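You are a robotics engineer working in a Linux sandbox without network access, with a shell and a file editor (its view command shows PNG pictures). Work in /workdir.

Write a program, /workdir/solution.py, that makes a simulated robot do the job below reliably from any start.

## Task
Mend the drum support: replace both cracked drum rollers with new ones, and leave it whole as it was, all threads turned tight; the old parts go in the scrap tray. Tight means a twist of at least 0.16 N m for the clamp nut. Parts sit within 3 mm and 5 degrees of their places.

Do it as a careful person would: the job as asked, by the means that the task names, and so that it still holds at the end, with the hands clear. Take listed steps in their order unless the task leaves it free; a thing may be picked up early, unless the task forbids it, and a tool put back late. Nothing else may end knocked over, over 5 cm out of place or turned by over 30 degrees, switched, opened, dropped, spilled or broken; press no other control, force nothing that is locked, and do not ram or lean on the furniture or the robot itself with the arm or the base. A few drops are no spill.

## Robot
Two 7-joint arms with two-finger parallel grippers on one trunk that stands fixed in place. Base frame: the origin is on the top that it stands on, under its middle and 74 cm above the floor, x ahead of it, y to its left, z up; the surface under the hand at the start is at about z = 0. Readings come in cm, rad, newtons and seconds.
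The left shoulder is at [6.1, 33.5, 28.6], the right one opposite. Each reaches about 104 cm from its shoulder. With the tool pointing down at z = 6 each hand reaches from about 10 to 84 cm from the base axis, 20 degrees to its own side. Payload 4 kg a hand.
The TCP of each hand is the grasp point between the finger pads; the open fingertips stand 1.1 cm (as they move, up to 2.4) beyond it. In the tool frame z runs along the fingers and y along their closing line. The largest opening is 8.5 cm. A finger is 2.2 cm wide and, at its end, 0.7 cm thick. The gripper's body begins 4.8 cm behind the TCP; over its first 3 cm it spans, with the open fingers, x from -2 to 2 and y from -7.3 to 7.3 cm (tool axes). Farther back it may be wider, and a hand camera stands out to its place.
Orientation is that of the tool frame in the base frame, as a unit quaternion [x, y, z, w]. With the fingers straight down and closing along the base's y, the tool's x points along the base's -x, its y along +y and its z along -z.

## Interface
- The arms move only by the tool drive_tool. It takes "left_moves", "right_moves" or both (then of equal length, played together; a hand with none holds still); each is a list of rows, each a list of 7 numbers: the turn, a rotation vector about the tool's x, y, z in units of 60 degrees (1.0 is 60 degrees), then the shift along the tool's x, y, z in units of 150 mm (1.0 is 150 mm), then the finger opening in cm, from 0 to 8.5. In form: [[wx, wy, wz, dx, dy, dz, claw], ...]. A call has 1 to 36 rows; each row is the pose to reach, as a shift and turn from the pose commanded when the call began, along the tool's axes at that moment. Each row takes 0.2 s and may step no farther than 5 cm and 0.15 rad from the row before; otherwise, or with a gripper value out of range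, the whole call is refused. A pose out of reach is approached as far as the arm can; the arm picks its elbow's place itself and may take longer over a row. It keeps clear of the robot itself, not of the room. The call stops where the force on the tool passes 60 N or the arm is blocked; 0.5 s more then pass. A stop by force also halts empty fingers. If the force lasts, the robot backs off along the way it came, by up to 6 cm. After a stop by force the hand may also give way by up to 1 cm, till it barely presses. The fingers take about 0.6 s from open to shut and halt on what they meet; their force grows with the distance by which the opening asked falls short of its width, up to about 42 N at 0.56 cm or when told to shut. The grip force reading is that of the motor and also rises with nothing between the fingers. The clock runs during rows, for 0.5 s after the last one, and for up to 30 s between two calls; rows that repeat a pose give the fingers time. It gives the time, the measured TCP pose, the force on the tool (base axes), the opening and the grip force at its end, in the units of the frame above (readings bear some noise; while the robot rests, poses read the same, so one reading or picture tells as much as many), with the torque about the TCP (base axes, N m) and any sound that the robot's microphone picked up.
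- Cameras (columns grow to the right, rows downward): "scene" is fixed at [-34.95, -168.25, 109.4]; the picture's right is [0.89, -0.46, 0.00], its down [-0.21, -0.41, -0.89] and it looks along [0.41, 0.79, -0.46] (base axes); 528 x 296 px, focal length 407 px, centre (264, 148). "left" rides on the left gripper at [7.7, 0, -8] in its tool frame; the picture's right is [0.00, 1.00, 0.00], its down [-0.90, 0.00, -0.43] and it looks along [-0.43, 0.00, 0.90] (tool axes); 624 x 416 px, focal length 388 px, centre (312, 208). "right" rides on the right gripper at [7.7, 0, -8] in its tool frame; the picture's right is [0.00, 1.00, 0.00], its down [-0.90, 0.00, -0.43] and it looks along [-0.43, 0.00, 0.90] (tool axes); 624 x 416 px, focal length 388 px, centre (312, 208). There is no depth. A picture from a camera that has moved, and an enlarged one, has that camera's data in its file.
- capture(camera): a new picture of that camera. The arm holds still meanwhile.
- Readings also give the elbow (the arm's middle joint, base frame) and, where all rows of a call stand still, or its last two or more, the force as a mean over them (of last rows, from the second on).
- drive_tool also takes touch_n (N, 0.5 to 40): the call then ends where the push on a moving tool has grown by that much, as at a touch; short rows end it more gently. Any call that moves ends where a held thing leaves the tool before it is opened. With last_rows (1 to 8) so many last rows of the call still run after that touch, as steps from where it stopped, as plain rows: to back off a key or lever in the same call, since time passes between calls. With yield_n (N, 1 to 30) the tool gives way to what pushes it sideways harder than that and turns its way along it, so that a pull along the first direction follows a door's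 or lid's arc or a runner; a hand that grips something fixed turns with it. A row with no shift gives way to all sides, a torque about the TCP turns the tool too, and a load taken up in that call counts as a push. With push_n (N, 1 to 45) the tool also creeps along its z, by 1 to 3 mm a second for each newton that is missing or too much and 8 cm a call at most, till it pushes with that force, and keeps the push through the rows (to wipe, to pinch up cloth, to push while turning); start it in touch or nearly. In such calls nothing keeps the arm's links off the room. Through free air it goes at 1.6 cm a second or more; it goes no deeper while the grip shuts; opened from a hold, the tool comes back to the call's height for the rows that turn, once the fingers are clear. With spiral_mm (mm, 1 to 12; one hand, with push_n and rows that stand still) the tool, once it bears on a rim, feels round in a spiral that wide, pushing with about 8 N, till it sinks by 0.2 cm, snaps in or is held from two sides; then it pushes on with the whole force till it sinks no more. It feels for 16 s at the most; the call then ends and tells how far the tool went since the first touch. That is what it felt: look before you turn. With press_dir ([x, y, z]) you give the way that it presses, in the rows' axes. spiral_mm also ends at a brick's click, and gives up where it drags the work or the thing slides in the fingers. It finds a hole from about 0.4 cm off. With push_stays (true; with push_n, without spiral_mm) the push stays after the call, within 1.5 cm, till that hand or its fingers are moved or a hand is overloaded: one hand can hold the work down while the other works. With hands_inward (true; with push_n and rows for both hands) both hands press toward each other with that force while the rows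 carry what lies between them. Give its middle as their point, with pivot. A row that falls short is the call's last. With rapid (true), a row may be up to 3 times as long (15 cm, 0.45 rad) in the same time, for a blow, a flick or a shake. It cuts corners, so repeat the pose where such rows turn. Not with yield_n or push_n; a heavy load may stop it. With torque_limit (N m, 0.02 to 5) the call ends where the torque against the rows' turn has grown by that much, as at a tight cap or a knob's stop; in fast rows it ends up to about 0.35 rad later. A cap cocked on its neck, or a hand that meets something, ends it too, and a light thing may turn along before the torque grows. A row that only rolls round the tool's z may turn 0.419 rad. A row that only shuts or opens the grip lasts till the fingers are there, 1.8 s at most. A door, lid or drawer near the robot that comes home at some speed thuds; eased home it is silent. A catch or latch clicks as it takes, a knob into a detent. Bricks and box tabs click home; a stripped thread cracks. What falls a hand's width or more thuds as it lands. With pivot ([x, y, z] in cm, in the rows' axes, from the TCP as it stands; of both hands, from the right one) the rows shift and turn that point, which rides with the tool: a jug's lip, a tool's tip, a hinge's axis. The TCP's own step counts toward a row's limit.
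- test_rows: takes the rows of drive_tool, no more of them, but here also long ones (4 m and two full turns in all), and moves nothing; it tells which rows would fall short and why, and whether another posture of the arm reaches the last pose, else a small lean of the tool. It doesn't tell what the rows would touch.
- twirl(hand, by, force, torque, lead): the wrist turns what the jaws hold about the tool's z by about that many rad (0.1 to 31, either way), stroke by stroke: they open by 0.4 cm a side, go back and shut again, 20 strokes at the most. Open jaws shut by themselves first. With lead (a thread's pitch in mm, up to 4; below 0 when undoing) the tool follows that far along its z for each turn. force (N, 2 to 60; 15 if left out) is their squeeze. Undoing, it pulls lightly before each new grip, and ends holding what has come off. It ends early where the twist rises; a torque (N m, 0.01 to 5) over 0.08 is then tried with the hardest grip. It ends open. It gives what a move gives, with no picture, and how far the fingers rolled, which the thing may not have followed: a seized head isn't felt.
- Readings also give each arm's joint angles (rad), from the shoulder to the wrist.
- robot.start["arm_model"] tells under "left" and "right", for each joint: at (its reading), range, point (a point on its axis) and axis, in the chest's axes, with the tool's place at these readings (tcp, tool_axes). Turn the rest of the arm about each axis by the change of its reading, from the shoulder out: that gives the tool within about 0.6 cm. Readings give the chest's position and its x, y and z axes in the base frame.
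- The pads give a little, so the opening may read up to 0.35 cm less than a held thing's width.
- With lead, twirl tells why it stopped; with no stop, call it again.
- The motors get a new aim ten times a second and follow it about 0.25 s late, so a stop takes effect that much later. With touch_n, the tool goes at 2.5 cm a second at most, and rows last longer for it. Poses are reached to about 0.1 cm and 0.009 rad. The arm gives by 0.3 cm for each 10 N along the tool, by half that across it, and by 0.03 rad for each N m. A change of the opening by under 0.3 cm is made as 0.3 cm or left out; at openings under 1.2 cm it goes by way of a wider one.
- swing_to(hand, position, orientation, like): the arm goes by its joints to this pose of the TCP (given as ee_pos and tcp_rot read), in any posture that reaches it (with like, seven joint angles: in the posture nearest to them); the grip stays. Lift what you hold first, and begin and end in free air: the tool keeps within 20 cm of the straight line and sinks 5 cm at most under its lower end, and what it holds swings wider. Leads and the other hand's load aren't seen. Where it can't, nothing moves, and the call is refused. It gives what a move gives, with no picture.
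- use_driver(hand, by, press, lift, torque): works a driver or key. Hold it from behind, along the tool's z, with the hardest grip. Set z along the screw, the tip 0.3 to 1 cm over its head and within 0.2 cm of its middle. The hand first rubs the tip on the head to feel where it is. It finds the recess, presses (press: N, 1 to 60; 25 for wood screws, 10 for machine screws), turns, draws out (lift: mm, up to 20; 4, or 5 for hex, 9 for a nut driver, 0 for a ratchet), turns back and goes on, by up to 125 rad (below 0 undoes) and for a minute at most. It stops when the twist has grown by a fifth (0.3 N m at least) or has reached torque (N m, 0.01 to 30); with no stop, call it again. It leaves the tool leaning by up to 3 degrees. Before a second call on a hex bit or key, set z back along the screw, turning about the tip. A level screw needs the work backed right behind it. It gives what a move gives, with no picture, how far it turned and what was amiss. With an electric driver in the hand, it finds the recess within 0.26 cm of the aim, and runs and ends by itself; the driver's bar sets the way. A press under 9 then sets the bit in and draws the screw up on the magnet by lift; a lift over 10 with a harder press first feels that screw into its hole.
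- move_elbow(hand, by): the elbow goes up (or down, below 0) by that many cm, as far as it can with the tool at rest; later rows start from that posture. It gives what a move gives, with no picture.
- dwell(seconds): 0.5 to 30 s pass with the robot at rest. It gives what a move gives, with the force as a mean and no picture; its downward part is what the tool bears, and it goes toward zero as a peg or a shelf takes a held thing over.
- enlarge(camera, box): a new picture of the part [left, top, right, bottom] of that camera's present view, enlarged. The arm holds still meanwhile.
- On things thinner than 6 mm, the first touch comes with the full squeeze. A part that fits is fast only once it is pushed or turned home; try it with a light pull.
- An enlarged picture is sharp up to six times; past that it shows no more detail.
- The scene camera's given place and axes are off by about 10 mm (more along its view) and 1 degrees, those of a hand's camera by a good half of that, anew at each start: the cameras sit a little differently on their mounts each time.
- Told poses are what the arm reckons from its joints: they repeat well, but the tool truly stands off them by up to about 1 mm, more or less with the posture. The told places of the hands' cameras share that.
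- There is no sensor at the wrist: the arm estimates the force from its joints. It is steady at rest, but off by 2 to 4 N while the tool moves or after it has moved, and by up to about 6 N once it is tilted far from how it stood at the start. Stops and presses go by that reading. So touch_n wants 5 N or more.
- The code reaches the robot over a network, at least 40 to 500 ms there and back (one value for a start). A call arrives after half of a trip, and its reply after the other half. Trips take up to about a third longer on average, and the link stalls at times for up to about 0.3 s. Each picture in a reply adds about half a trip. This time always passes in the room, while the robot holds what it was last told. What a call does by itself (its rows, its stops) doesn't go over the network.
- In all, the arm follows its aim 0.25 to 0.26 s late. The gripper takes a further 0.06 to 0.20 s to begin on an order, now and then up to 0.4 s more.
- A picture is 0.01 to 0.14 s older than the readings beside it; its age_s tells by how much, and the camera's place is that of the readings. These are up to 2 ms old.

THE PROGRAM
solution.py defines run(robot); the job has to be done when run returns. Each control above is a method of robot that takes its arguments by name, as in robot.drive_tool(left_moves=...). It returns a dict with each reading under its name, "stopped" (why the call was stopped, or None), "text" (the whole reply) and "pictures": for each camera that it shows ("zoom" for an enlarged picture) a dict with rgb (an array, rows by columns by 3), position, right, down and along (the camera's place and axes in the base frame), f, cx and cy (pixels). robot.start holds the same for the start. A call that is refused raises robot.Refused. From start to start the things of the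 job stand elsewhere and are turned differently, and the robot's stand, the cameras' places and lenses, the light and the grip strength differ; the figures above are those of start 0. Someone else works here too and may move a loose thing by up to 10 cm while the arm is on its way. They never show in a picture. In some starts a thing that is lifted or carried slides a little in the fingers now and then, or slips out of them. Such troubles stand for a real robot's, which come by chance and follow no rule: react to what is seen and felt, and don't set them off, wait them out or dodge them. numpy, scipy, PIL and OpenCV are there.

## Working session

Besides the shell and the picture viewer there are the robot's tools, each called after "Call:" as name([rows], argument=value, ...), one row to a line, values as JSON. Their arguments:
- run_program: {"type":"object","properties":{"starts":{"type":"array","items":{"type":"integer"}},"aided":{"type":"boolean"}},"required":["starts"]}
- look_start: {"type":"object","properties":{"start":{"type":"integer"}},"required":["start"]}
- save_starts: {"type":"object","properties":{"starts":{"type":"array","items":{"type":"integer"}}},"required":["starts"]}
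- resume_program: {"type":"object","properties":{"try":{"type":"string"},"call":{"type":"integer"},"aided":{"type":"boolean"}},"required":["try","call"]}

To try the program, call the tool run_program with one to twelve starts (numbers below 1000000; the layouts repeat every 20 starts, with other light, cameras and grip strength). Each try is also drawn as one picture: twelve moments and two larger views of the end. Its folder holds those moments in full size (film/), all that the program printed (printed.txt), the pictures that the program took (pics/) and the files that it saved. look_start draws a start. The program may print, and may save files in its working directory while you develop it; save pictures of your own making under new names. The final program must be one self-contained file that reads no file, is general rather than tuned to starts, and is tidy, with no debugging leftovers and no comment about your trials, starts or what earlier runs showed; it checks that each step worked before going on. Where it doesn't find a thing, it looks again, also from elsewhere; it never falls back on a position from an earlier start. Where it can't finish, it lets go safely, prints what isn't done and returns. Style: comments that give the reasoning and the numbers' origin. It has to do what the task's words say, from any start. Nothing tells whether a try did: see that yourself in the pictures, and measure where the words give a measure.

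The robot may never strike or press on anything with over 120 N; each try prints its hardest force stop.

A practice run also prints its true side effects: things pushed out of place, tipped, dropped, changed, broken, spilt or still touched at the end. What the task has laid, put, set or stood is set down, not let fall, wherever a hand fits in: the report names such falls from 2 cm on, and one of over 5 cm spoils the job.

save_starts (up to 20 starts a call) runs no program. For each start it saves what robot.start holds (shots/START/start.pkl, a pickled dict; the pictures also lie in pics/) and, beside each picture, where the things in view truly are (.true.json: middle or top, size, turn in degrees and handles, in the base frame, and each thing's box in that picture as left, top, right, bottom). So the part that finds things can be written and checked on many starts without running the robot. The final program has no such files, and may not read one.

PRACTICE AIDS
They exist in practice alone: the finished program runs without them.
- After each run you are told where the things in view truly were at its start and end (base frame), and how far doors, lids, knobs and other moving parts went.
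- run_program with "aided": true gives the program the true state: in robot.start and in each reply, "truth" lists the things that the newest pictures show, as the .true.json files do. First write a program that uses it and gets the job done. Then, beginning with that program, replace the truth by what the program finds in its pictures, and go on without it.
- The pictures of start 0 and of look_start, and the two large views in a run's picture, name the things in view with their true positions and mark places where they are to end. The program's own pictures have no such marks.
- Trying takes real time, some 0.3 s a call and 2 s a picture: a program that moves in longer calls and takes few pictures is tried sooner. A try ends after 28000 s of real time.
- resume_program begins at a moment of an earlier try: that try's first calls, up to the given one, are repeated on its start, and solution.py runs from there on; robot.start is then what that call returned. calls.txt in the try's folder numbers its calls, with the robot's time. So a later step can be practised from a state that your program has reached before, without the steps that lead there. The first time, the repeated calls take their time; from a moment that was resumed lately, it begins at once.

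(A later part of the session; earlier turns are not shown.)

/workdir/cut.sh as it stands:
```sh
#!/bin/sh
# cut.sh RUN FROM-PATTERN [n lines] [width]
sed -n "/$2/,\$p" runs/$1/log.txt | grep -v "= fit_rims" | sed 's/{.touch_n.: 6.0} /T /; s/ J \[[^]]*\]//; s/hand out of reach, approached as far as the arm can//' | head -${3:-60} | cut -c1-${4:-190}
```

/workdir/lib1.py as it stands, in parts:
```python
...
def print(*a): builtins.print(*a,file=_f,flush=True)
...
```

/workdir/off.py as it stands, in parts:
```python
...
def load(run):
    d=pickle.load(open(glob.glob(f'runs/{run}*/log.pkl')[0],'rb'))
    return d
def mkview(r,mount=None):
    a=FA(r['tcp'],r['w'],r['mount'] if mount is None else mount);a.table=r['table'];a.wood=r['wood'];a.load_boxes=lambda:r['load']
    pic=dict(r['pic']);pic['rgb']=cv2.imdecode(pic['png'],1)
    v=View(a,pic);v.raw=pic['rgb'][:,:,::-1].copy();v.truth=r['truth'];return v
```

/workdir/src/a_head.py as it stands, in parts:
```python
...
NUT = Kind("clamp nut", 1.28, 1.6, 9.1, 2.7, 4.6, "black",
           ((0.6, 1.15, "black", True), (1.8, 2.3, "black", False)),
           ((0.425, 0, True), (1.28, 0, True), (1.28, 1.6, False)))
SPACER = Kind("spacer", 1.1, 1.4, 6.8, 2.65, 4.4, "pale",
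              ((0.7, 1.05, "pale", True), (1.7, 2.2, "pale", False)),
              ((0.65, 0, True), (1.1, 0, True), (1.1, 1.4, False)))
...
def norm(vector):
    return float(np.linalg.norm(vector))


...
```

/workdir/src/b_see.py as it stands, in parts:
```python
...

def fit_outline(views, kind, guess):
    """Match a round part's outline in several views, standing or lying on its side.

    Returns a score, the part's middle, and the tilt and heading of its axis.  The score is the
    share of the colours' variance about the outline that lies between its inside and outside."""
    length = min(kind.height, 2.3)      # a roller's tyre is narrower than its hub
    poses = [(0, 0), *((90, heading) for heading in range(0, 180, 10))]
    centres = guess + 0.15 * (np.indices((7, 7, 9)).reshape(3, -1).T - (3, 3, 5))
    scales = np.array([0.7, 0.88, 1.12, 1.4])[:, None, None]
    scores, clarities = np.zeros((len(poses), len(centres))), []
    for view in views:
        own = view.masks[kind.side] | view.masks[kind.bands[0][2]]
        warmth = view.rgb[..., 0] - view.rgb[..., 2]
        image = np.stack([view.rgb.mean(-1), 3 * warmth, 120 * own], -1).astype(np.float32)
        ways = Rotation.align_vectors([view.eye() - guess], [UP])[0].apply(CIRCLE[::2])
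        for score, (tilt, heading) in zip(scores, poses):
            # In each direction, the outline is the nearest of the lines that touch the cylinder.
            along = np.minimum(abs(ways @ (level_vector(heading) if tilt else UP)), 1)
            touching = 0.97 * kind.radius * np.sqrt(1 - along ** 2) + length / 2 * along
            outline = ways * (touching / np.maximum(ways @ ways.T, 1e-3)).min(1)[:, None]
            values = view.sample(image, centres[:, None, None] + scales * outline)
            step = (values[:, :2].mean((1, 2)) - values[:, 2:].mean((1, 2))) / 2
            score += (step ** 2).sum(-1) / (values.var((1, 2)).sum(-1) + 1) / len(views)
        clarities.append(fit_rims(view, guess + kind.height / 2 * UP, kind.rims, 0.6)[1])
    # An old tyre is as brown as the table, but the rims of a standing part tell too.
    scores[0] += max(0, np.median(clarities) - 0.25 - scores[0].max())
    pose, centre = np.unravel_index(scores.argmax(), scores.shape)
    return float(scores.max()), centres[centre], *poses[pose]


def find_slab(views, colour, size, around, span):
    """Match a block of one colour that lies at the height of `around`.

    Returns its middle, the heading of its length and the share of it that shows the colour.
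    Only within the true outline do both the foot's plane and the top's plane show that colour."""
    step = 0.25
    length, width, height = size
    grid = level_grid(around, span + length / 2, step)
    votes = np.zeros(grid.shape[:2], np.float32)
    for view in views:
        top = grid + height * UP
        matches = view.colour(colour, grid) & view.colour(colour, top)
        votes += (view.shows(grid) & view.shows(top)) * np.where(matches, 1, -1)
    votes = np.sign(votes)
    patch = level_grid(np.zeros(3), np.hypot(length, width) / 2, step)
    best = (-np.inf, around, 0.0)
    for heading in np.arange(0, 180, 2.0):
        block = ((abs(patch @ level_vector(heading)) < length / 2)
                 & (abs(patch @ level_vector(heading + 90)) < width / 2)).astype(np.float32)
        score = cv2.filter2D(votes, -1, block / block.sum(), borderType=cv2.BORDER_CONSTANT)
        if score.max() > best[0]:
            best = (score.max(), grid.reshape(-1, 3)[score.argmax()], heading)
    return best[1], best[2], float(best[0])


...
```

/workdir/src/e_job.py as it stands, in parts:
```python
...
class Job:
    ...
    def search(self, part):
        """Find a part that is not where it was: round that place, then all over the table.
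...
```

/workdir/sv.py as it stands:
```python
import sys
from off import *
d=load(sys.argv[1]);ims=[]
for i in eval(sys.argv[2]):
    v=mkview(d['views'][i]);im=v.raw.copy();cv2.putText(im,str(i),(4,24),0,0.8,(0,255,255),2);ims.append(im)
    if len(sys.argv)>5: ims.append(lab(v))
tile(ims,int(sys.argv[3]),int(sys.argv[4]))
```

```bash
cd /workdir; ./cut.sh 042_start47 "INJECT spacer" 130 170
```

```text
  INJECT spacer 5
  #298 drive r  t 1054.7 p [21.59, 10.34, 10.02] F [1.6, -1.1, 0.3] w 3.05 
  #299 drive r  t 1056.0 p [21.58, 10.36, 10.02] F [1.7, -1.5, 0.6] w 0.0 
 < pick RAISED Slipped('the spacer slipped out of the fingers')
 #300 drive r  t 1057.2 p [21.58, 10.37, 10.02] F [1.7, -1.6, 0.6] w 8.52 
 > search  spacer1@[21.55, 10.35, 0.0]
   > park  right
    #301 drive r  t 1059.2 p [21.63, 10.36, 16.05] F [1.6, -1.6, -0.3] w 8.52 
    #302 drive r  t 1063.9 p [29.06, -49.5, 38.0] F [0.3, -0.6, 0.7] w 8.52 
   #303 drive l  t 1067.7 p [28.07, 15.62, 34.09] F [-0.1, -1.2, 1.0] w 8.52 
   #304 V65
   #305 drive l  t 1069.6 p [28.11, 6.42, 34.05] F [0.1, -0.1, 0.7] w 8.52 
   #306 V66
   #307 drive l  t 1071.8 p [28.07, 0.59, 34.1] F [-0.2, -1.5, 0.6] w 8.52 
   #308 V67
   #309 drive l  t 1074.1 p [28.51, 3.21, 34.07] F [-0.8, -1.3, 0.4] w 8.52 
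   #310 V68
   #311 drive l  t 1077.4 p [31.51, 11.92, 34.08] F [-0.2, -1.1, 1.9] w 8.52 
   #312 V69
   #313 drive l  t 1079.8 p [28.09, 19.33, 34.1] F [0.3, -0.8, 0.4] w 8.52 
   #314 V70
   = fit_outline (V65,V66,V67,V68,V69,V70) spacer [21.99, 10.19, 1.75] -> (0.73,[21.99, 10.19, 1.6],0,0)
   = fit_outline (V65,V66,V67,V68,V69,V70) spacer [28.33, 21.04, 10.25] -> (0.38,[28.33, 21.49, 10.7],0,0)
   = fit_outline (V65,V66,V67,V68,V69,V70) spacer [40.14, 4.02, 3.25] -> (0.18,[39.84, 4.47, 3.1],90,40)
   = fit_outline (V65,V66,V67,V68,V69,V70) spacer [25.35, 18.61, 3.75] -> (0.12,[25.65, 18.76, 3.3],0,0)
   = fit_outline (V65,V66,V67,V68,V69,V70) spacer [27.69, 25.41, 5.25] -> (0.18,[27.39, 25.71, 5.4],0,0)
   = fit_outline (V65,V66,V67,V68,V69,V70) spacer [23.48, 21.51, 1.75] -> (0.19,[23.18, 21.81, 2.2],90,150)
  = make_out  spacer1@[21.55, 10.35, 0.0] [21.55, 10.35, 0.0] -> ([21.99, 10.19, 1.6],0,0)
 FOUND spacer1@[21.99, 10.19, 0.9] fitted False tilt 0 head 0 TRUE [21.9, 10.1, 0.7]t0y-45.0
 > pick  spacer1@[21.99, 10.19, 0.9] fit
  = plan_pick  spacer1@[21.99, 10.19, 0.9] fit -> (right,[21.99, 10.19, 3.55],25.02,0)
  > park  left
   #315 drive l  t 1090.3 p [28.94, 44.62, 37.48] F [0.5, -1.6, 1.4] w 8.52 
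   #316 drive l  t 1091.6 p [29.09, 49.63, 38.11] F [0.0, -2.6, 1.3] w 8.52 
  #317 drive r  t 1096.4 p [22.06, 10.18, 16.01] F [0.8, -1.4, 1.3] w 8.52 
  #318 V71
  = sight  V71 spacer1@[21.66, 10.1, 0.9] 13 -> True
  #319 drive r  t 1098.6 p [21.63, 10.13, 16.01] F [0.5, -0.7, 2.5] w 4.37 
   #320 drive r T t 1105.2 p [21.68, 10.08, 5.62] F [0.3, -0.4, -1.0] w 4.37 
   #321 V72 spacer[21.9, 10.1, 0.7]t0
  = lies_ready  right spacer1@[21.66, 10.1, 0.9] [21.66, 10.1, 3.55] -> True
  #322 drive r T t 1107.4 p [21.67, 10.12, 3.51] F [1.1, -1.5, -0.4] w 4.37 
  #323 drive r  t 1108.8 p [21.69, 10.13, 3.5] F [1.0, -1.2, -0.2] w 2.04 
  #324 drive r  t 1110.8 p [21.71, 10.12, 10.98] F [2.1, 0.0, -0.9] w 0.0 ['stopped in row 8 (right hand): the held thing left the tool; the commanded pose is now the mea
 < pick RAISED Slipped('the spacer slipped out of the fingers')
 #325 drive r  t 1112.0 p [21.75, 10.14, 11.0] F [2.3, -0.1, -0.9] w 8.52 
 > search  spacer1@[21.72, 10.13, 0.0]
   > park  right
    #326 drive r  t 1113.7 p [21.69, 10.09, 16.1] F [0.7, 0.4, 0.5] w 8.52 
    #327 drive r  t 1118.5 p [29.0, -49.6, 37.98] F [-0.2, -0.4, 1.1] w 8.52 
   #328 drive l  t 1122.2 p [28.1, 15.43, 34.08] F [0.6, -1.4, 0.3] w 8.52 
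   > park  left
    #329 move_ l {'by': 30} t 1124.7 p [28.11, 15.43, 34.11] F [0.2, -1.5, 1.3] w 8.52 ['left : row 1']
    #330 drive l  t 1127.6 p [29.07, 49.82, 38.18] F [-0.2, -0.7, -0.7] w 8.52 
    #331 drive l  t 1128.4 p [28.96, 49.5, 37.98] F [-0.5, -1.4, 1.3] w 8.52 
   #332 drive l  t 1131.4 p [28.05, 15.16, 33.84] F [0.0, -0.7, 1.1] w 8.52 
   #333 drive l  t 1132.2 p [28.06, 15.34, 34.12] F [-0.3, -1.6, 0.9] w 8.52 
   #334 V73
   #335 drive l  t 1134.1 p [28.1, 6.1, 34.11] F [0.1, -0.4, 1.2] w 8.52 
   #336 V74
   #337 drive l  t 1136.3 p [28.13, 0.35, 34.14] F [-0.7, -0.2, 0.7] w 8.52 
   #338 V75
   #339 drive l  t 1138.7 p [28.72, 3.02, 34.11] F [0.3, -1.6, 0.7] w 8.52 
   #340 V76
   #341 move_ l {'by': 30} t 1140.1 p [28.72, 3.02, 34.11] F [0.1, -0.9, 1.0] w 8.52 ['left : row 1']
   #342 drive l  t 1142.7 p [31.64, 11.78, 34.05] F [0.2, -2.2, 1.1] w 8.52 
   #343 V77
   #344 move_ l {'by': 30} t 1143.7 p [31.65, 11.76, 34.06] F [0.2, -2.2, 1.1] w 8.52 ['left : row 1']
   #345 drive l  t 1145.9 p [28.04, 19.14, 34.08] F [0.0, -2.2, 1.1] w 8.52 
   #346 V78
   = fit_outline (V73,V74,V75,V76,V77,V78) spacer [21.72, 10.04, 1.75] -> (0.73,[21.72, 10.04, 1.6],0,0)
   = fit_outline (V73,V74,V75,V76,V77,V78) spacer [28.32, 21.03, 10.25] -> (0.38,[28.32, 21.48, 10.7],0,0)
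   = fit_outline (V73,V74,V75,V76,V77,V78) spacer [39.55, 4.68, 3.0] -> (0.20,[39.25, 5.13, 2.85],90,40)
   = fit_outline (V73,V74,V75,V76,V77,V78) spacer [25.45, 18.5, 3.5] -> (0.12,[25.9, 18.5, 3.05],0,0)
   = fit_outline (V73,V74,V75,V76,V77,V78) spacer [27.64, 25.01, 5.75] -> (0.22,[27.19, 25.46, 6.2],0,0)
   = fit_outline (V73,V74,V75,V76,V77,V78) spacer [23.32, 21.47, 3.0] -> (0.23,[23.32, 21.17, 3.0],90,40)
  = make_out  spacer1@[21.72, 10.13, 0.0] [21.72, 10.13, 0.0] -> ([21.72, 10.04, 1.6],0,0)
 FOUND spacer1@[21.72, 10.04, 0.9] fitted False tilt 0 head 0 TRUE [21.6, 10.0, 0.7]t0y-43.0
 > pick  spacer1@[21.72, 10.04, 0.9] fit
  = plan_pick  spacer1@[21.72, 10.04, 0.9] fit -> (right,[21.72, 10.04, 3.55],25.27,0)
  > park  left
   #347 drive l  t 1157.0 p [28.85, 44.49, 37.4] F [0.1, -1.8, 1.2] w 8.52 
   #348 drive l  t 1158.5 p [28.94, 49.65, 38.02] F [-0.2, -2.5, 0.5] w 8.52 
  #349 drive r  t 1163.0 p [21.72, 9.94, 16.09] F [0.6, -0.6, 1.0] w 8.52 
  #350 V79
  = sight  V79 spacer1@[21.35, 10.01, 0.9] 13 -> True
  #351 drive r  t 1165.2 p [21.36, 9.99, 16.1] F [0.4, -0.6, 1.3] w 4.44 
   #352 drive r T t 1171.8 p [21.35, 10.01, 5.7] F [1.6, 0.3, 0.9] w 4.44 
   #353 V80
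  = lies_ready  right spacer1@[21.35, 10.01, 0.9] [21.35, 10.01, 3.55] -> False
  #354 drive r  t 1174.8 p [21.33, 9.97, 16.13] F [2.6, 0.2, -0.1] w 4.44 
  = plan_pick  spacer1@[21.35, 10.01, 0.9] fit -> (right,[21.35, 10.01, 3.55],25.68,0)
  #355 drive r  t 1175.7 p [21.33, 9.97, 16.08] F [2.7, 0.4, -0.4] w 4.44 
  #356 V81
  = sight  V81 spacer1@[26.04, 2.46, 0.9] 13 -> True
  = plan_pick  spacer1@[26.04, 2.46, 0.9] fit -> (right,[26.04, 2.46, 3.55],15.99,0)
  #357 drive r  t 1177.1 p [26.08, 2.44, 16.07] F [2.0, 0.0, 0.4] w 4.44 
  #358 V82
  = sight  V82 spacer1@[26.26, 2.11, 0.9] 13 -> True
  #359 drive r  t 1178.2 p [26.25, 2.07, 16.08] F [1.7, -0.1, -0.1] w 4.44 
   #360 drive r T t 1184.7 p [26.27, 2.1, 5.76] F [-0.4, -1.2, 0.5] w 4.44 
   #361 V83 spacer[26.6, 2.1, 0.7]t0
  = lies_ready  right spacer1@[26.26, 2.11, 0.9] [26.26, 2.11, 3.55] -> True
  #362 drive r T t 1186.9 p [26.25, 2.1, 3.61] F [0.2, -1.3, 0.6] w 4.44 
  #363 drive r  t 1188.5 p [26.25, 2.13, 3.79] F [-0.1, -0.7, 4.3] w 0.0 
  #364 drive r  t 1190.1 p [26.27, 2.14, 3.62] F [0.2, -1.2, 0.3] w 4.39 
  #365 drive r  t 1193.2 p [26.31, 2.07, 16.11] F [1.9, 0.4, 1.2] w 4.39 
  > search  spacer1@[26.26, 2.11, 0.9]
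    > park  right
     #366 drive r  t 1197.6 p [29.05, -49.59, 38.07] F [2.0, -0.2, -1.2] w 4.39 
    #367 drive l  t 1201.5 p [28.13, 7.55, 34.15] F [-0.9, -0.2, 0.6] w 8.52 
    > park  left
     #368 move_ l {'by': 30} t 1203.3 p [28.1, 7.57, 34.13] F [-0.2, -2.3, 1.7] w 8.52 ['left : row 1']
     #369 drive l  t 1207.3 p [29.02, 49.58, 38.04] F [-0.1, -1.2, 1.3] w 8.52 
     #370 swing l {'position': [29.02, 49.58, 38.04], 'orientation': [-0.61, 0.792, -0.002, -0.002], 'like': [np.float64(-0.6127745421497487), 0.094, 0.0, 1.703, -0.038, 
    #371 drive l  t 1219.0 p [27.87, 7.4, 33.97] F [1.5, -0.8, 0.7] w 8.52 
    #372 V84
    #373 drive l  t 1221.1 p [27.77, -1.76, 33.9] F [0.2, -1.6, 0.8] w 8.52 
    #374 drive l  t 1221.9 p [28.03, -1.68, 34.08] F [-1.1, -1.4, 1.0] w 8.52 
    #375 V85
    #376 drive l  t 1224.0 p [28.05, -7.61, 34.07] F [-1.1, -1.4, 1.7] w 8.52 
    #377 V86
    #378 drive l  t 1226.4 p [33.12, -5.17, 34.1] F [0.0, -0.9, 0.8] w 8.52 
    #379 V87
    #380 drive l  t 1229.0 p [36.3, 3.52, 34.1] F [-0.1, -1.5, 0.8] w 8.52 
    #381 V88
    #382 drive l  t 1231.3 p [30.99, 11.05, 34.07] F [0.2, -1.9, 1.5] w 8.52 
    #383 V89
    = fit_outline (V84,V85,V86,V87,V88,V89) spacer [26.47, 2.61, 1.75] -> (0.75,[26.47, 2.61, 1.75],0,0)
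    = fit_outline (V84,V85,V86,V87,V88,V89) spacer [42.55, 2.25, 3.25] -> (0.25,[42.55, 1.95, 2.95],90,60)
```

```bash
cd /workdir; cat off.py; python sv.py 042_start59 "[64,65,66,67,68,69]" 3 520
```

```text
import pickle,numpy as np,cv2,json
exec(open('src/a_head.py').read()+open('src/b_see.py').read())
class FA:
    def __init__(s,p,w,mount=None):
        s.told_position=np.array(p,float);s.width=w;s.mount=np.zeros(6) if mount is None else mount;s.table=0.;s.wood=np.array([0.22,0.42,4.95])
    def load_boxes(s): return []
def startview(s,h):
    st=pickle.load(open(f'shots/{s}/start.pkl','rb'))
    return View(FA(st[h+'_ee_pos'],8.5),st['pictures'][h])
COL=dict(wood=(60,90,120),pale=(255,255,255),black=(0,160,0),blue=(255,100,0),amber=(0,255,255),orange=(0,140,255),red=(0,0,255))
def lab(v):
    im=np.zeros(v.rgb.shape,np.uint8)
    for k,c in COL.items(): im[v.masks[k]]=c
    return im
def tile(ims,cols,W,out='v/a.png'):
    ims=[cv2.resize(i,(W,int(i.shape[0]*W/i.shape[1])),interpolation=cv2.INTER_AREA if W<i.shape[1] else cv2.INTER_CUBIC) for i in ims]
    H=max(i.shape[0] for i in ims);ims=[np.pad(i,((0,H-i.shape[0]),(0,0),(0,0))) for i in ims]
    ims+=[ims[0]*0]*(-len(ims)%cols)
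    cv2.imwrite(out,np.vstack([np.hstack(ims[i:i+cols]) for i in range(0,len(ims),cols)]))
import glob
def load(run):
    d=pickle.load(open(glob.glob(f'runs/{run}*/log.pkl')[0],'rb'))
    return d
def mkview(r,mount=None):
    a=FA(r['tcp'],r['w'],r['mount'] if mount is None else mount);a.table=r['table'];a.wood=r['wood'];a.load_boxes=lambda:r['load']
    pic=dict(r['pic']);pic['rgb']=cv2.imdecode(pic['png'],1)
    v=View(a,pic);v.raw=pic['rgb'][:,:,::-1].copy();v.truth=r['truth'];return v
```

View /workdir/v/a.png

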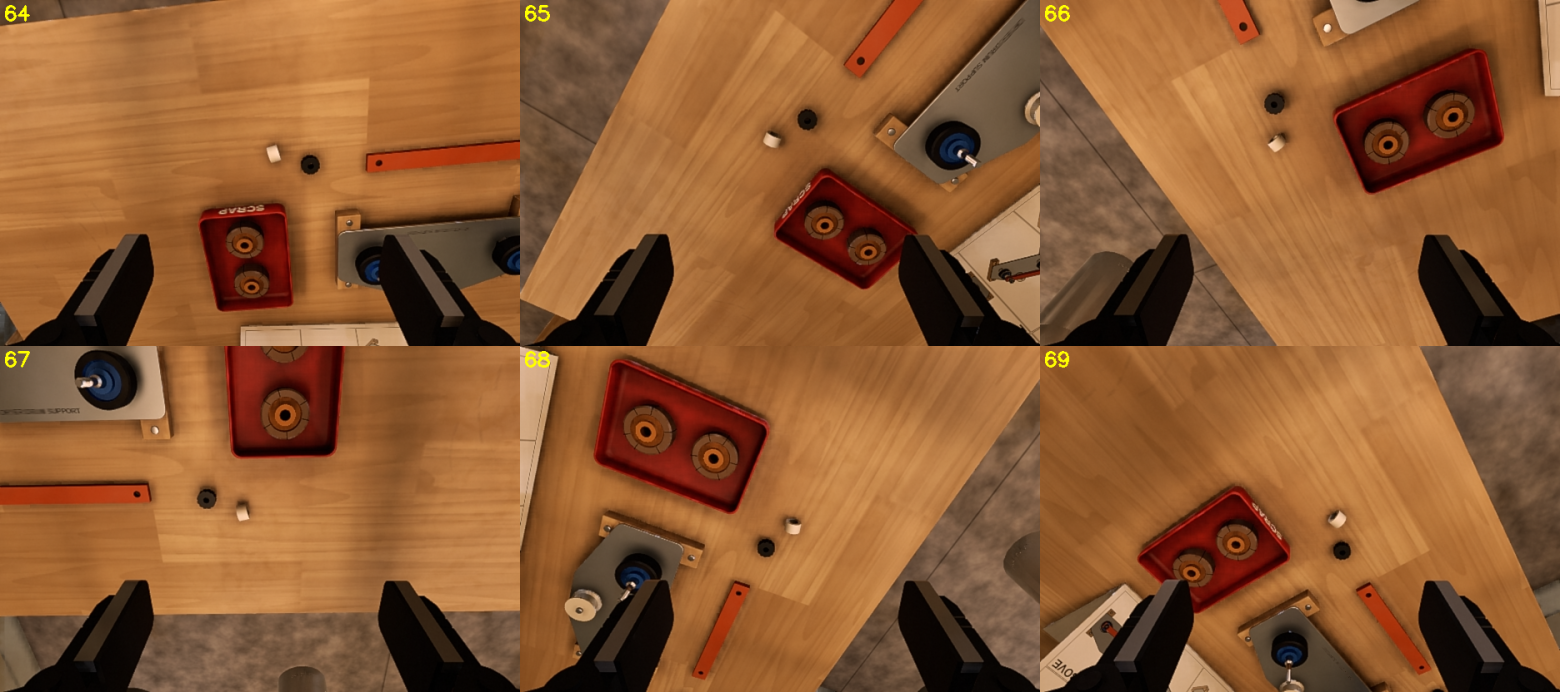

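```bash
cd /workdir; cat src/z_dev.py; cat t8.py | head -40
```

```text
# ======================= development tracing (not part of the final program)
import pickle as _pk, functools as _ft, traceback as _tb, time as _tm
_F=open('log.txt','w'); _V=[]; _depth=[0]; _N=[0]; _T={}
def _s(x):
    if isinstance(x,np.ndarray): return str(np.round(x,2).tolist()) if x.size<13 else f'<{x.shape}>'
    if isinstance(x,(float,np.floating)): return f'{x:.2f}'
    if isinstance(x,Kind): return x.name
    if isinstance(x,Part): return f'{x.kind.name}{x.axle}@{_s(x.at)}'
    if isinstance(x,Arm): return x.side
    if isinstance(x,View): return f'V{x.idx}'
    if isinstance(x,(tuple,list)): return '('+','.join(_s(y) for y in x[:6])+')'
    if isinstance(x,(Job,Table)) or callable(x): return ''
    return str(x)
def _log(*a): _F.write(' '*_depth[0]+' '.join(str(x) for x in a)+'\n'); _F.flush()
class _Proxy:
    def __init__(s,r): s._r=r; s.start=r.start; s.Refused=r.Refused
    def __getattr__(s,n):
        f=getattr(s._r,n)
        def g(**k):
            try: r=f(**k)
            except s._r.Refused as e: _log('REFUSED',n,e); raise
            _N[0]+=1
            if n in('capture','enlarge'):
                _T['t']=r.get('truth')
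            else:
                h=k.get('hand') or ('left' if 'left_moves' in k else 'right')
                ex=[l[:230] for l in r['text'].split('\n') if not l.startswith(('left_','right_','chest','clock')) and 'allow a turn' not in l]
                ex=['TOUCH' if 'changed by as much as was asked' in l else l for l in ex]
                o={a:b for a,b in k.items() if not a.endswith('moves') and a!='hand'}
                if h+'_ee_pos' in r: _log(f'#{_N[0]}',n[:5],h[0],o or '','t',r['clock'],'p',r[h+'_ee_pos'],'F',r[h+'_force'],'w',r[h+'_width'],'J',np.round(r[h+'_joint angles'],1).tolist(),ex or '')
                else: _log(f'#{_N[0]}',n,ex)
            return r
        return g
_vi=View.__init__
def _vinit(s,arm,pic):
    _vi(s,arm,pic); s.idx=len(_V)
    _V.append(dict(side=arm.side,tcp=s.tcp,w=arm.width,mount=arm.mount.copy(),table=arm.table,wood=arm.wood.copy(),load=s.load,truth=_T.get('t'),call=_N[0],
        pic={**{k:v for k,v in pic.items() if k!='rgb'},'png':cv2.imencode('.png',np.ascontiguousarray(pic['rgb']))[1]}))
    tr=[f"{t['name'].replace('drum ','').replace('axle ','').replace('clamp ','')}{t['centre']}t{t.get('tilt')}" for t in (_T.get('t') or []) if 'centre' in t and norm((np.array(t['centre'])-s.tcp)[:2])<4.5]
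    _log(f'#{_N[0]} V{s.idx}',*(tr if s.tcp[2]<16 else []))
View.__init__=_vinit
_vc=View.colour
def _vcol(s,name,pts):
    r=_vc(s,name,pts)
    if name=='brass':
        c=s.sample(s.rgb,pts); _log('BRASS',round(float(r.mean()),2),np.round(np.median(c,0)),'yellower',np.round(np.percentile(np.log((c[:,1]+4)/(c[:,2]+4))-s.arm.wood[1],[10,50,90]),2))
    return r
View.colour=_vcol
def _wrap(f,name,pre=True):
    @_ft.wraps(f)
    def g(*a,**k):
        if pre: _log('>',name,*[_s(x) for x in a])
        _depth[0]+=1
        try: r=f(*a,**k)
        except Exception as e: _depth[0]-=1; _log('<',name,'RAISED',repr(e)); raise
        _depth[0]-=1
        if not pre and not (name=='fit_rims' and len(a)>3 and a[3]==0.6): _log('=',name,*[_s(x) for x in a[:4] if not isinstance(x,tuple)],'->',_s(r))
        if name=='calibrate': _log('CAL',a[1].side,np.round(a[1].mount,3).tolist(),_s(a[1].studs),'table',_s(a[1].table))
        if name=='search': p=a[1]; _log('FOUND',_s(p),'fitted',p.fitted,'tilt',_s(p.tilt),'head',_s(p.heading),'TRUE',*[f"{t['centre']}t{t.get('tilt')}y{t.get('yaw')}" for t in (_T.get('t') or []) if 'centre' in t and t['name'].split()[-1]==p.kind.name.split()[-1] and norm((np.array(t['centre'])-p.at)[:2])<5])
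        if name=='survey': _log('SURVEY',*[_s(p) for p in a[0].table.parts[-2:]],'tray',_s(a[0].table.tray),a[0].table.tray_heading); _T['map']=(a[0].table.bare.copy(),a[0].table.leaflet.copy())
        return r
    return g
for _n in ('calibrate','survey','find_support','search','pick','unscrew','set_aside','scrap','fit','tighten','bring','withdraw','leave_washer','park','look_over'):
    if hasattr(Job,_n): setattr(Job,_n,_wrap(getattr(Job,_n),_n))
for _n in ('plan_pick','sight','hole_in_hand','set_down','proud','inspect','lies_ready','scrapped','make_out'):
    if hasattr(Job,_n): setattr(Job,_n,_wrap(getattr(Job,_n),_n,False))
for _n in ('fit_rims','find_slab','find_studs','fit_outline'): globals()[_n]=_wrap(globals()[_n],_n,False)
_run=run
def run(robot):
    try: _run(_Proxy(robot))
    except Exception: _log(_tb.format_exc()); print(_tb.format_exc()[-600:])
    finally: _pk.dump(dict(views=_V,map=_T.get('map')),open('log.pkl','wb'))
from off import *
import sys
ims=[]
for run,i in eval(sys.argv[1]):
    v=mkview(load(run)['views'][i]);ims+=[v.raw,lab(v)]
tile(ims,int(sys.argv[2]),int(sys.argv[3]))
```

```bash
cd /workdir; cat > t16.py <<'EOF'
import re,glob,pickle,numpy as np,sys
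rows=[]
for f in sorted(glob.glob('runs/0[2-4]*/log.txt')):
    L=open(f).read().split('\n')
    if not any('fit_outline' in l for l in L): continue
    try: d=pickle.load(open(f.replace('.txt','.pkl'),'rb'))
    except Exception: continue
    for l in L:
        m=re.search(r'fit_outline \((.*?)\) (.*?) (\[.*?\]) -> \((.*?),(\[.*?\]),(\d+),(\d+)\)',l)
        if not m: continue
        vs=[int(x[1:]) for x in m.group(1).split(',')]
        name=m.group(2); sc=float(m.group(4)); p=np.array(eval(m.group(5))); g=np.array(eval(m.group(3)))
        best=None
        for v in vs:
            for t in d['views'][v]['truth'] or []:
                if 'centre' in t and t['name'].split()[-1]==name.split()[-1] and (('new' in t['name'])==('new' in name) or 'roller' not in name):
                    dist=np.linalg.norm((np.array(t['centre'])-p)[:2])
                    if best is None or dist<best[0]: best=(dist,t)
        ok=best is not None and best[0]<1.2
        rows.append((f.split('/')[1],name,sc,ok,g,p,int(m.group(6)),best[1] if ok else None,vs))
pickle.dump(rows,open('fo.pkl','wb'))
for name in sorted({r[1] for r in rows}):
    T=[r for r in rows if r[1]==name and r[3]]; F=[r for r in rows if r[1]==name and not r[3]]
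    print(name,len(T),len(F))
    for r in sorted(T,key=lambda r:r[2])[:45]: print('  T',r[0],r[2],'tilt',r[6],r[7].get('tilt'),'z guess',r[4][2],'fit',r[5][2],'true',r[7]['centre'][2], 'dxy',np.round(np.linalg.norm((r[5]-r[7]['centre'])[:2]),2))
    for r in sorted(F,key=lambda r:-r[2])[:14]: print('  F',r[0],r[2],r[6],r[5])
EOF
python t16.py
```

```text
clamp nut 23 163
  T 042_start53 0.53 tilt 0 0 z guess 10.75 fit 10.75 true 10.7 dxy 0.09
  T 024_start42 0.54 tilt 0 0 z guess 11.0 fit 10.85 true 10.7 dxy 0.03
  T 024_start53 0.54 tilt 0 0 z guess 10.75 fit 10.75 true 10.7 dxy 0.14
  T 042_start24 0.54 tilt 90 0 z guess 10.75 fit 10.75 true 10.7 dxy 0.03
  T 024_start30 0.55 tilt 0 0 z guess 11.0 fit 10.7 true 10.7 dxy 0.18
  T 024_start53 0.55 tilt 0 0 z guess 10.75 fit 10.6 true 10.7 dxy 0.09
  T 042_start47 0.57 tilt 0 0 z guess 11.0 fit 11.0 true 10.7 dxy 0.14
  T 024_start48 0.58 tilt 90 0 z guess 11.0 fit 10.85 true 10.7 dxy 0.06
  T 042_start50 0.58 tilt 90 0 z guess 11.25 fit 10.95 true 10.7 dxy 0.13
  T 042_start50 0.59 tilt 90 0 z guess 11.0 fit 10.85 true 10.7 dxy 0.06
  T 024_start39 0.6 tilt 0 0 z guess 10.75 fit 10.9 true 10.7 dxy 0.08
  T 042_start28 0.6 tilt 0 0 z guess 11.0 fit 10.7 true 10.7 dxy 0.13
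  T 042_start50 0.6 tilt 90 0 z guess 11.0 fit 10.85 true 10.7 dxy 0.09
  T 042_start50 0.6 tilt 90 0 z guess 11.0 fit 10.85 true 10.7 dxy 0.09
  T 042_start50 0.6 tilt 90 0 z guess 11.0 fit 10.85 true 10.7 dxy 0.1
  T 042_start50 0.6 tilt 90 0 z guess 11.0 fit 10.85 true 10.7 dxy 0.16
  T 042_start57 0.6 tilt 0 0 z guess 10.5 fit 10.5 true 10.7 dxy 0.01
  T 042_start50 0.61 tilt 90 0 z guess 11.0 fit 10.85 true 10.7 dxy 0.09
  T 042_start50 0.61 tilt 90 0 z guess 11.0 fit 10.85 true 10.7 dxy 0.07
  T 042_start57 0.61 tilt 0 0 z guess 10.5 fit 10.5 true 10.7 dxy 0.02
  T 042_start52 0.62 tilt 0 0 z guess 10.75 fit 10.75 true 10.7 dxy 0.06
  T 023_start29 0.69 tilt 90 90 z guess 1.25 fit 1.1 true 1.2 dxy 0.13
  T 023_start29 0.78 tilt 0 0 z guess 3.25 fit 3.25 true 3.2 dxy 0.04
  F 023_start29 0.61 0 [ 50.66 -33.95   3.05]
  F 023_start29 0.57 0 [ 59.18 -34.15   2.75]
  F 042_start24 0.39 90 [ 51.94 -34.02   2.25]
  F 042_start50 0.38 90 [ 53.68 -22.15   2.9 ]
  F 024_start39 0.37 90 [ 67.81 -34.21   2.15]
  F 042_start50 0.37 90 [ 53.67 -22.23   2.75]
  F 024_start39 0.36 90 [ 51.9  -33.87   2.45]
  F 042_start50 0.36 90 [ 53.54 -22.15   2.8 ]
  F 042_start50 0.36 90 [ 53.54 -22.15   2.75]
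  F 042_start50 0.36 90 [ 53.63 -22.16   2.75]
  F 042_start50 0.36 90 [ 53.54 -22.1    2.75]
  F 042_start24 0.35 90 [ 67.98 -34.23   1.9 ]
  F 042_start24 0.35 90 [ 51.84 -34.09   2.1 ]
  F 042_start24 0.35 90 [ 67.91 -34.22   1.9 ]
new roller 0 40
  F 024_start32 0.87 0 [ 34.93 -16.8    1.35]
  F 024_start32 0.87 0 [ 35.08 -16.83   1.35]
  F 024_start48 0.87 0 [66.65 49.66  1.45]
  F 042_start52 0.87 0 [ 35.05 -10.11   1.6 ]
  F 024_start23 0.86 0 [51.65 22.32  1.6 ]
  F 024_start23 0.85 0 [48.93 30.9   1.75]
  F 024_start30 0.85 0 [25.66  0.49  1.6 ]
  F 024_start39 0.85 0 [57.34 21.66  1.6 ]
  F 042_start28 0.85 0 [62.66 25.66  1.6 ]
  F 042_start57 0.85 0 [53.81 47.55  1.45]
  F 024_start32 0.84 0 [76.09  8.65  1.7 ]
  F 023_start29 0.8 90 [42.56 22.85  2.7 ]
  F 042_start28 0.61 90 [59.34 23.07  2.75]
  F 042_start52 0.37 0 [ 45.05 -18.91   0.15]
spacer 41 259
  T 042_start59 0.35 tilt 90 90 z guess 1.75 fit 1.45 true 1.0 dxy 0.18
  T 042_start59 0.35 tilt 90 90 z guess 2.0 fit 1.4 true 1.0 dxy 0.15
  T 042_start59 0.36 tilt 90 90 z guess 1.75 fit 1.3 true 1.0 dxy 0.12
  T 042_start59 0.36 tilt 90 90 z guess 1.75 fit 1.3 true 1.0 dxy 0.06
  T 042_start59 0.37 tilt 90 90 z guess 1.5 fit 1.35 true 1.0 dxy 0.11
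  T 042_start59 0.38 tilt 90 90 z guess 1.5 fit 1.05 true 1.0 dxy 0.2
  T 042_start59 0.4 tilt 90 90 z guess 1.5 fit 1.05 true 1.0 dxy 0.19
  T 024_start24 0.51 tilt 90 90 z guess 1.75 fit 1.6 true 1.0 dxy 0.16
  T 024_start24 0.51 tilt 90 90 z guess 1.75 fit 1.6 true 1.0 dxy 0.02
  T 042_start33 0.52 tilt 90 90 z guess 1.5 fit 1.35 true 1.0 dxy 0.09
  T 042_start52 0.52 tilt 90 90 z guess 1.5 fit 1.2 true 1.0 dxy 0.09
  T 024_start45 0.54 tilt 90 90 z guess 1.5 fit 1.2 true 1.0 dxy 0.1
  T 023_start29 0.55 tilt 90 90 z guess 1.75 fit 1.45 true 1.0 dxy 0.15
  T 024_start24 0.55 tilt 90 90 z guess 1.75 fit 1.6 true 1.0 dxy 0.07
  T 024_start24 0.61 tilt 90 90 z guess 1.5 fit 1.35 true 1.0 dxy 0.09
  T 023_start29 0.64 tilt 90 90 z guess 1.5 fit 1.35 true 1.0 dxy 0.15
  T 024_start40 0.67 tilt 0 0 z guess 7.75 fit 7.9 true 7.5 dxy 0.16
  T 024_start40 0.67 tilt 0 0 z guess 7.75 fit 7.75 true 7.5 dxy 0.14
  T 024_start48 0.67 tilt 0 0 z guess 7.75 fit 7.75 true 7.5 dxy 0.09
  T 024_start23 0.68 tilt 0 0 z guess 7.75 fit 7.9 true 7.5 dxy 0.07
  T 024_start40 0.69 tilt 0 0 z guess 7.5 fit 7.65 true 7.5 dxy 0.04
  T 024_start40 0.7 tilt 0 0 z guess 1.25 fit 0.95 true 0.7 dxy 0.06
  T 024_start23 0.72 tilt 0 0 z guess 8.0 fit 8.0 true 7.5 dxy 0.07
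  T 024_start30 0.73 tilt 0 0 z guess 7.75 fit 7.75 true 7.5 dxy 0.06
  T 042_start47 0.73 tilt 0 0 z guess 1.75 fit 1.6 true 0.7 dxy 0.13
  T 042_start47 0.73 tilt 0 0 z guess 1.75 fit 1.6 true 0.7 dxy 0.13
  T 024_start30 0.75 tilt 0 0 z guess 1.5 fit 1.35 true 0.7 dxy 0.13
  T 042_start47 0.75 tilt 0 0 z guess 1.75 fit 1.75 true 0.7 dxy 0.07
  T 042_start47 0.75 tilt 0 0 z guess 1.75 fit 1.6 true 0.7 dxy 0.11
  T 042_start47 0.75 tilt 0 0 z guess 1.75 fit 1.75 true 0.7 dxy 0.06
  T 042_start47 0.76 tilt 0 0 z guess 1.75 fit 1.6 true 0.7 dxy 0.07
  T 024_start30 0.77 tilt 0 0 z guess 1.25 fit 1.1 true 0.7 dxy 0.06
  T 024_start45 0.77 tilt 0 0 z guess 7.75 fit 7.75 true 7.5 dxy 0.04
  T 042_start39 0.77 tilt 0 0 z guess 8.0 fit 8.0 true 7.5 dxy 0.22
  T 042_start47 0.77 tilt 0 0 z guess 1.75 fit 1.75 true 0.7 dxy 0.15
  T 042_start47 0.77 tilt 0 0 z guess 1.75 fit 1.75 true 0.7 dxy 0.04
  T 042_start39 0.78 tilt 0 0 z guess 7.75 fit 7.9 true 7.5 dxy 0.23
  T 042_start59 0.78 tilt 0 0 z guess 7.75 fit 7.75 true 7.5 dxy 0.1
  T 042_start59 0.79 tilt 0 0 z guess 7.5 fit 7.65 true 7.5 dxy 0.15
  T 024_start45 0.8 tilt 0 180 z guess 1.0 fit 1.0 true 0.7 dxy 0.04
  T 024_start45 0.81 tilt 0 0 z guess 1.25 fit 1.1 true 0.7 dxy 0.08
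  F 042_start47 0.47 0 [27.88 20.75  7.  ]
  F 042_start47 0.45 0 [27.88 20.55  7.25]
  F 042_start47 0.45 0 [28.9  20.75  7.  ]
  F 042_start59 0.45 0 [60.31 10.37  9.25]
  F 042_start59 0.44 0 [60.28 10.23  9.3 ]
  F 042_start59 0.43 0 [59.91  9.5   9.4 ]
  F 024_start30 0.38 0 [28.22 14.51 10.7 ]
  F 042_start47 0.38 0 [28.33 21.49 10.7 ]
  F 042_start47 0.38 0 [28.32 21.48 10.7 ]
  F 042_start47 0.38 0 [28.79 21.38 10.5 ]
  F 024_start30 0.37 0 [28.2  14.49 10.7 ]
  F 042_start47 0.37 0 [28.76 21.5  10.4 ]
  F 042_start47 0.37 0 [28.8  21.43 10.35]
  F 042_start59 0.36 0 [ 59.63 -10.37  10.25]
```

```bash
cd /workdir; cat > t17.py <<'EOF'
import pickle,numpy as np
rows=pickle.load(open('fo.pkl','rb')); D={}
out=[]
for r in rows:
    if r[3] or 'roller' in r[1] or r[2]<0.22: continue
    d=D.setdefault(r[0],None) or pickle.load(open(f'runs/{r[0]}/log.pkl','rb')); D[r[0]]=d
    near=min(((np.linalg.norm((np.array(t['centre'])-r[5])[:2]),t['name']) for v in r[8] for t in d['views'][v]['truth'] or [] if 'centre' in t),default=(99,''))
    if near[0]>1.5: out.append((r[2],r[1],r[0],r[5],round(near[0],1),near[1]))
for o in sorted(out,key=lambda o:-o[0])[:30]: print(o)
EOF
python t17.py
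```

```text
(0.39, 'clamp nut', '042_start24', array([ 51.94, -34.02,   2.25]), np.float64(9.5), 'scrap tray')
(0.38, 'clamp nut', '042_start50', array([ 53.68, -22.15,   2.9 ]), np.float64(9.0), 'scrap tray')
(0.37, 'clamp nut', '024_start39', array([ 67.81, -34.21,   2.15]), np.float64(9.4), 'scrap tray')
(0.37, 'clamp nut', '042_start50', array([ 53.67, -22.23,   2.75]), np.float64(9.1), 'scrap tray')
(0.36, 'clamp nut', '024_start39', array([ 51.9 , -33.87,   2.45]), np.float64(9.5), 'scrap tray')
(0.36, 'clamp nut', '042_start50', array([ 53.54, -22.15,   2.8 ]), np.float64(9.1), 'scrap tray')
(0.36, 'clamp nut', '042_start50', array([ 53.54, -22.15,   2.75]), np.float64(9.1), 'scrap tray')
(0.36, 'clamp nut', '042_start50', array([ 53.63, -22.16,   2.75]), np.float64(9.0), 'scrap tray')
(0.36, 'clamp nut', '042_start50', array([ 53.54, -22.1 ,   2.75]), np.float64(9.0), 'scrap tray')
(0.35, 'spacer', '024_start45', array([ 47.53, -12.75,   0.1 ]), np.float64(8.2), 'clamp nut')
(0.35, 'clamp nut', '042_start24', array([ 67.98, -34.23,   1.9 ]), np.float64(9.5), 'scrap tray')
(0.35, 'clamp nut', '042_start24', array([ 51.84, -34.09,   2.1 ]), np.float64(9.6), 'scrap tray')
(0.35, 'clamp nut', '042_start24', array([ 67.91, -34.22,   1.9 ]), np.float64(9.5), 'scrap tray')
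(0.35, 'clamp nut', '042_start24', array([ 51.94, -33.78,   2.9 ]), np.float64(9.4), 'scrap tray')
(0.35, 'clamp nut', '042_start50', array([ 53.55, -22.24,   2.75]), np.float64(9.1), 'scrap tray')
(0.35, 'clamp nut', '042_start50', array([ 53.47, -21.95,   3.  ]), np.float64(8.9), 'scrap tray')
(0.34, 'spacer', '024_start24', array([ 49.66, -31.48,   1.5 ]), np.float64(6.6), 'cracked drum roller')
(0.34, 'clamp nut', '042_start24', array([ 52.14, -33.87,   2.45]), np.float64(9.2), 'scrap tray')
(0.34, 'clamp nut', '042_start52', array([ 51.82, -34.07,   2.15]), np.float64(9.6), 'scrap tray')
(0.34, 'clamp nut', '042_start57', array([ 62.89, -29.46,   1.4 ]), np.float64(9.6), 'scrap tray')
(0.34, 'clamp nut', '042_start57', array([ 47.05, -29.18,   1.9 ]), np.float64(9.5), 'scrap tray')
(0.33, 'clamp nut', '042_start24', array([ 67.87, -34.1 ,   2.05]), np.float64(9.4), 'scrap tray')
(0.33, 'clamp nut', '042_start24', array([ 52.19, -34.04,   2.75]), np.float64(9.3), 'scrap tray')
(0.33, 'clamp nut', '042_start57', array([ 62.95, -29.35,   1.5 ]), np.float64(9.6), 'scrap tray')
(0.33, 'clamp nut', '042_start57', array([ 46.81, -29.23,   1.75]), np.float64(9.7), 'scrap tray')
(0.32, 'clamp nut', '024_start53', array([53.98, -8.39,  6.25]), np.float64(2.1), 'drum roller')
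(0.31, 'spacer', '024_start24', array([ 49.9 , -28.51,   1.25]), np.float64(5.9), 'cracked drum roller')
(0.31, 'clamp nut', '042_start28', array([56.31, -4.1 ,  6.25]), np.float64(1.6), 'axle spacer')
(0.31, 'clamp nut', '042_start53', array([ 54.24, -15.78,   1.05]), np.float64(5.8), 'axle spacer')
(0.3, 'spacer', '024_start24', array([ 47.8 , -28.42,   4.25]), np.float64(8.0), 'cracked drum roller')
```

```bash
cd /workdir; nproc; cat > t18.py <<'EOF'
import pickle,sys
from off import *
from multiprocessing import Pool
src=open('src/b_see.py').read()
a=src.index('def fit_outline'); b=src.index('def find_slab')
base=src[a:b]
old="image = np.stack([view.rgb.mean(-1), 3 * warmth, 120 * own], -1).astype(np.float32)"
assert old in base
VAR={'base':old,
 'wood':"image = np.stack([view.rgb.mean(-1), 3 * warmth, 120 * own, 120*view.masks['wood']], -1).astype(np.float32)",
 'sat':"image = np.stack([view.rgb.mean(-1), 400 * warmth/(view.rgb.mean(-1)+20), 120 * own], -1).astype(np.float32)",
 'satw':"image = np.stack([view.rgb.mean(-1), 400 * warmth/(view.rgb.mean(-1)+20), 120 * own, 120*view.masks['wood']], -1).astype(np.float32)"}
F={}
for k,v in VAR.items():
    g=dict(globals()); exec(base.replace(old,v),g); F[k]=g['fit_outline']
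rows=[r for r in pickle.load(open('fo.pkl','rb')) if 'roller' not in r[1] and (r[3] or r[2]>0.24)]
def job(run):
    cv2.setNumThreads(1)
    d=load(run); V={}; out=[]
    for r in rows:
        if r[0]!=run: continue
        vs=[V.setdefault(i,None) or mkview(d['views'][i]) for i in r[8]]
        for i,v in zip(r[8],vs): V[i]=v
        kind=NUT if 'nut' in r[1] else SPACER
        out.append((r,{k:f(vs,kind,r[4]) for k,f in F.items()}))
    return out
with Pool(4) as p: res=sum(p.map(job,sorted({r[0] for r in rows}),1),[])
pickle.dump(res,open('fo2.pkl','wb'))
for name in ('clamp nut','spacer'):
  for k in VAR:
    T=sorted((round(o[k][0],2),o[k][2]==r[7].get('tilt')%180,round(o[k][1][2]-r[7]['centre'][2],1)) for r,o in res if r[1]==name and r[3])
    Fa=sorted(((round(o[k][0],2),round(o[k][1][2],1)) for r,o in res if r[1]==name and not r[3]),reverse=True)
    print(name,k,'\n  T',[t[0] for t in T[:14]],'wrong tilt',sum(not t[1] for t in T),'dz',min(t[2] for t in T),max(t[2] for t in T),'\n  F',[(float(a),float(b)) for a,b in Fa[:22]])
EOF
time timeout 570 python t18.py
```

```text
2
clamp nut base 
  T [0.52, 0.53, 0.53, 0.53, 0.53, 0.54, 0.56, 0.58, 0.58, 0.58, 0.59, 0.6, 0.6, 0.6] wrong tilt 10 dz -0.2 0.3 
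  F [(0.58, 3.0), (0.55, 2.8), (0.39, 2.2), (0.38, 2.9), (0.37, 2.8), (0.37, 2.2), (0.36, 2.8), (0.36, 2.8), (0.36, 2.8), (0.36, 2.8), (0.36, 2.4), (0.35, 3.0), (0.35, 2.9), (0.35, 2.8), (0.35, 2.1), (0.35, 1.9), (0.35, 1.9), (0.34, 2.4), (0.34, 2.2), (0.34, 1.9), (0.34, 1.4), (0.33, 2.8)]
clamp nut wood 
  T [0.52, 0.53, 0.53, 0.53, 0.53, 0.53, 0.54, 0.54, 0.56, 0.56, 0.56, 0.57, 0.57, 0.57] wrong tilt 8 dz -0.2 0.3 
  F [(0.58, 3.0), (0.55, 2.9), (0.37, 2.4), (0.35, 2.9), (0.35, 2.8), (0.34, 2.8), (0.34, 2.8), (0.34, 2.8), (0.34, 2.8), (0.34, 2.4), (0.34, 2.2), (0.33, 3.0), (0.33, 2.8), (0.33, 2.8), (0.33, 2.1), (0.33, 1.9), (0.32, 6.2), (0.32, 3.2), (0.32, 2.8), (0.32, 2.4), (0.32, 1.9), (0.32, 1.9)]
clamp nut sat 
  T [0.49, 0.5, 0.51, 0.52, 0.52, 0.53, 0.53, 0.53, 0.53, 0.53, 0.53, 0.54, 0.54, 0.54] wrong tilt 0 dz -0.1 0.8 
  F [(0.58, 3.2), (0.55, 3.5), (0.32, 6.2), (0.32, 3.2), (0.31, 6.2), (0.31, 1.6), (0.31, -0.5), (0.3, 6.5), (0.3, 6.2), (0.3, 6.0), (0.3, 5.2), (0.29, 4.0), (0.29, 2.8), (0.29, 2.4), (0.29, 1.8), (0.29, 1.4), (0.28, 9.2), (0.28, 5.5), (0.28, 1.7), (0.28, 1.0), (0.27, 2.2), (0.27, 2.2)]
clamp nut satw 
  T [0.49, 0.5, 0.52, 0.52, 0.53, 0.53, 0.53, 0.53, 0.53, 0.53, 0.54, 0.54, 0.54, 0.55] wrong tilt 0 dz 0.0 0.6 
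  F [(0.58, 3.0), (0.55, 3.5), (0.32, 6.2), (0.32, 3.2), (0.31, 6.2), (0.31, 1.6), (0.31, -0.5), (0.3, 6.5), (0.3, 6.2), (0.3, 6.0), (0.3, 5.0), (0.29, 4.0), (0.29, 2.8), (0.29, 2.4), (0.29, 1.6), (0.29, 1.4), (0.28, 8.2), (0.28, 5.5), (0.28, 1.6), (0.28, 1.0), (0.27, 2.2), (0.27, 2.2)]
spacer base 
  T [0.35, 0.35, 0.36, 0.36, 0.37, 0.38, 0.4, 0.51, 0.51, 0.52, 0.52, 0.54, 0.55, 0.55] wrong tilt 0 dz 0.1 1.0 
  F [(0.47, 7.0), (0.45, 9.2), (0.45, 7.2), (0.45, 7.0), (0.44, 9.3), (0.43, 9.4), (0.38, 10.7), (0.38, 10.7), (0.38, 10.7), (0.38, 10.5), (0.37, 10.7), (0.37, 10.4), (0.37, 10.4), (0.36, 10.2), (0.36, 0.1), (0.35, 10.2), (0.34, 1.5), (0.31, 1.2), (0.3, 4.2), (0.29, 2.0), (0.29, 0.8), (0.28, 5.0)]
spacer wood 
  T [0.39, 0.39, 0.42, 0.42, 0.42, 0.43, 0.45, 0.57, 0.57, 0.59, 0.59, 0.6, 0.61, 0.62] wrong tilt 0 dz 0.1 0.9 
  F [(0.47, 7.0), (0.45, 9.2), (0.45, 7.2), (0.45, 7.0), (0.44, 9.3), (0.43, 9.4), (0.38, 10.7), (0.38, 10.7), (0.38, 10.7), (0.38, 10.5), (0.37, 10.7), (0.37, 10.4), (0.37, 10.4), (0.36, 10.2), (0.35, 10.2), (0.35, 0.1), (0.34, 1.6), (0.31, 1.2), (0.3, 4.2), (0.29, 2.0), (0.29, 0.8), (0.28, 5.0)]
spacer sat 
  T [0.42, 0.44, 0.52, 0.52, 0.53, 0.54, 0.54, 0.56, 0.56, 0.57, 0.58, 0.58, 0.6, 0.62] wrong tilt 2 dz 0.0 1.0 
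  F [(0.47, 7.0), (0.45, 9.2), (0.45, 7.2), (0.45, 7.0), (0.44, 9.8), (0.43, 9.2), (0.38, 10.7), (0.38, 10.7), (0.38, 10.7), (0.38, 10.5), (0.37, 10.7), (0.37, 10.5), (0.37, 10.4), (0.37, 0.1), (0.36, 11.4), (0.35, 11.2), (0.34, 1.6), (0.31, 1.2), (0.3, 4.2), (0.3, 2.4), (0.29, 2.2), (0.29, 2.2)]
spacer satw 
  T [0.45, 0.47, 0.5, 0.51, 0.53, 0.54, 0.54, 0.6, 0.6, 0.61, 0.63, 0.63, 0.66, 0.66] wrong tilt 1 dz 0.0 1.0 
  F [(0.47, 7.0), (0.45, 9.2), (0.45, 7.2), (0.45, 7.0), (0.44, 9.8), (0.43, 9.2), (0.38, 10.7), (0.38, 10.7), (0.38, 10.7), (0.38, 10.5), (0.37, 10.7), (0.37, 10.4), (0.37, 10.4), (0.36, 11.4), (0.36, 0.1), (0.35, 11.2), (0.34, 1.6), (0.31, 1.4), (0.3, 4.2), (0.29, 2.4), (0.29, 2.0), (0.29, 0.8)]
real	5m14.657s
user	10m17.978s
sys	0m1.449s
```

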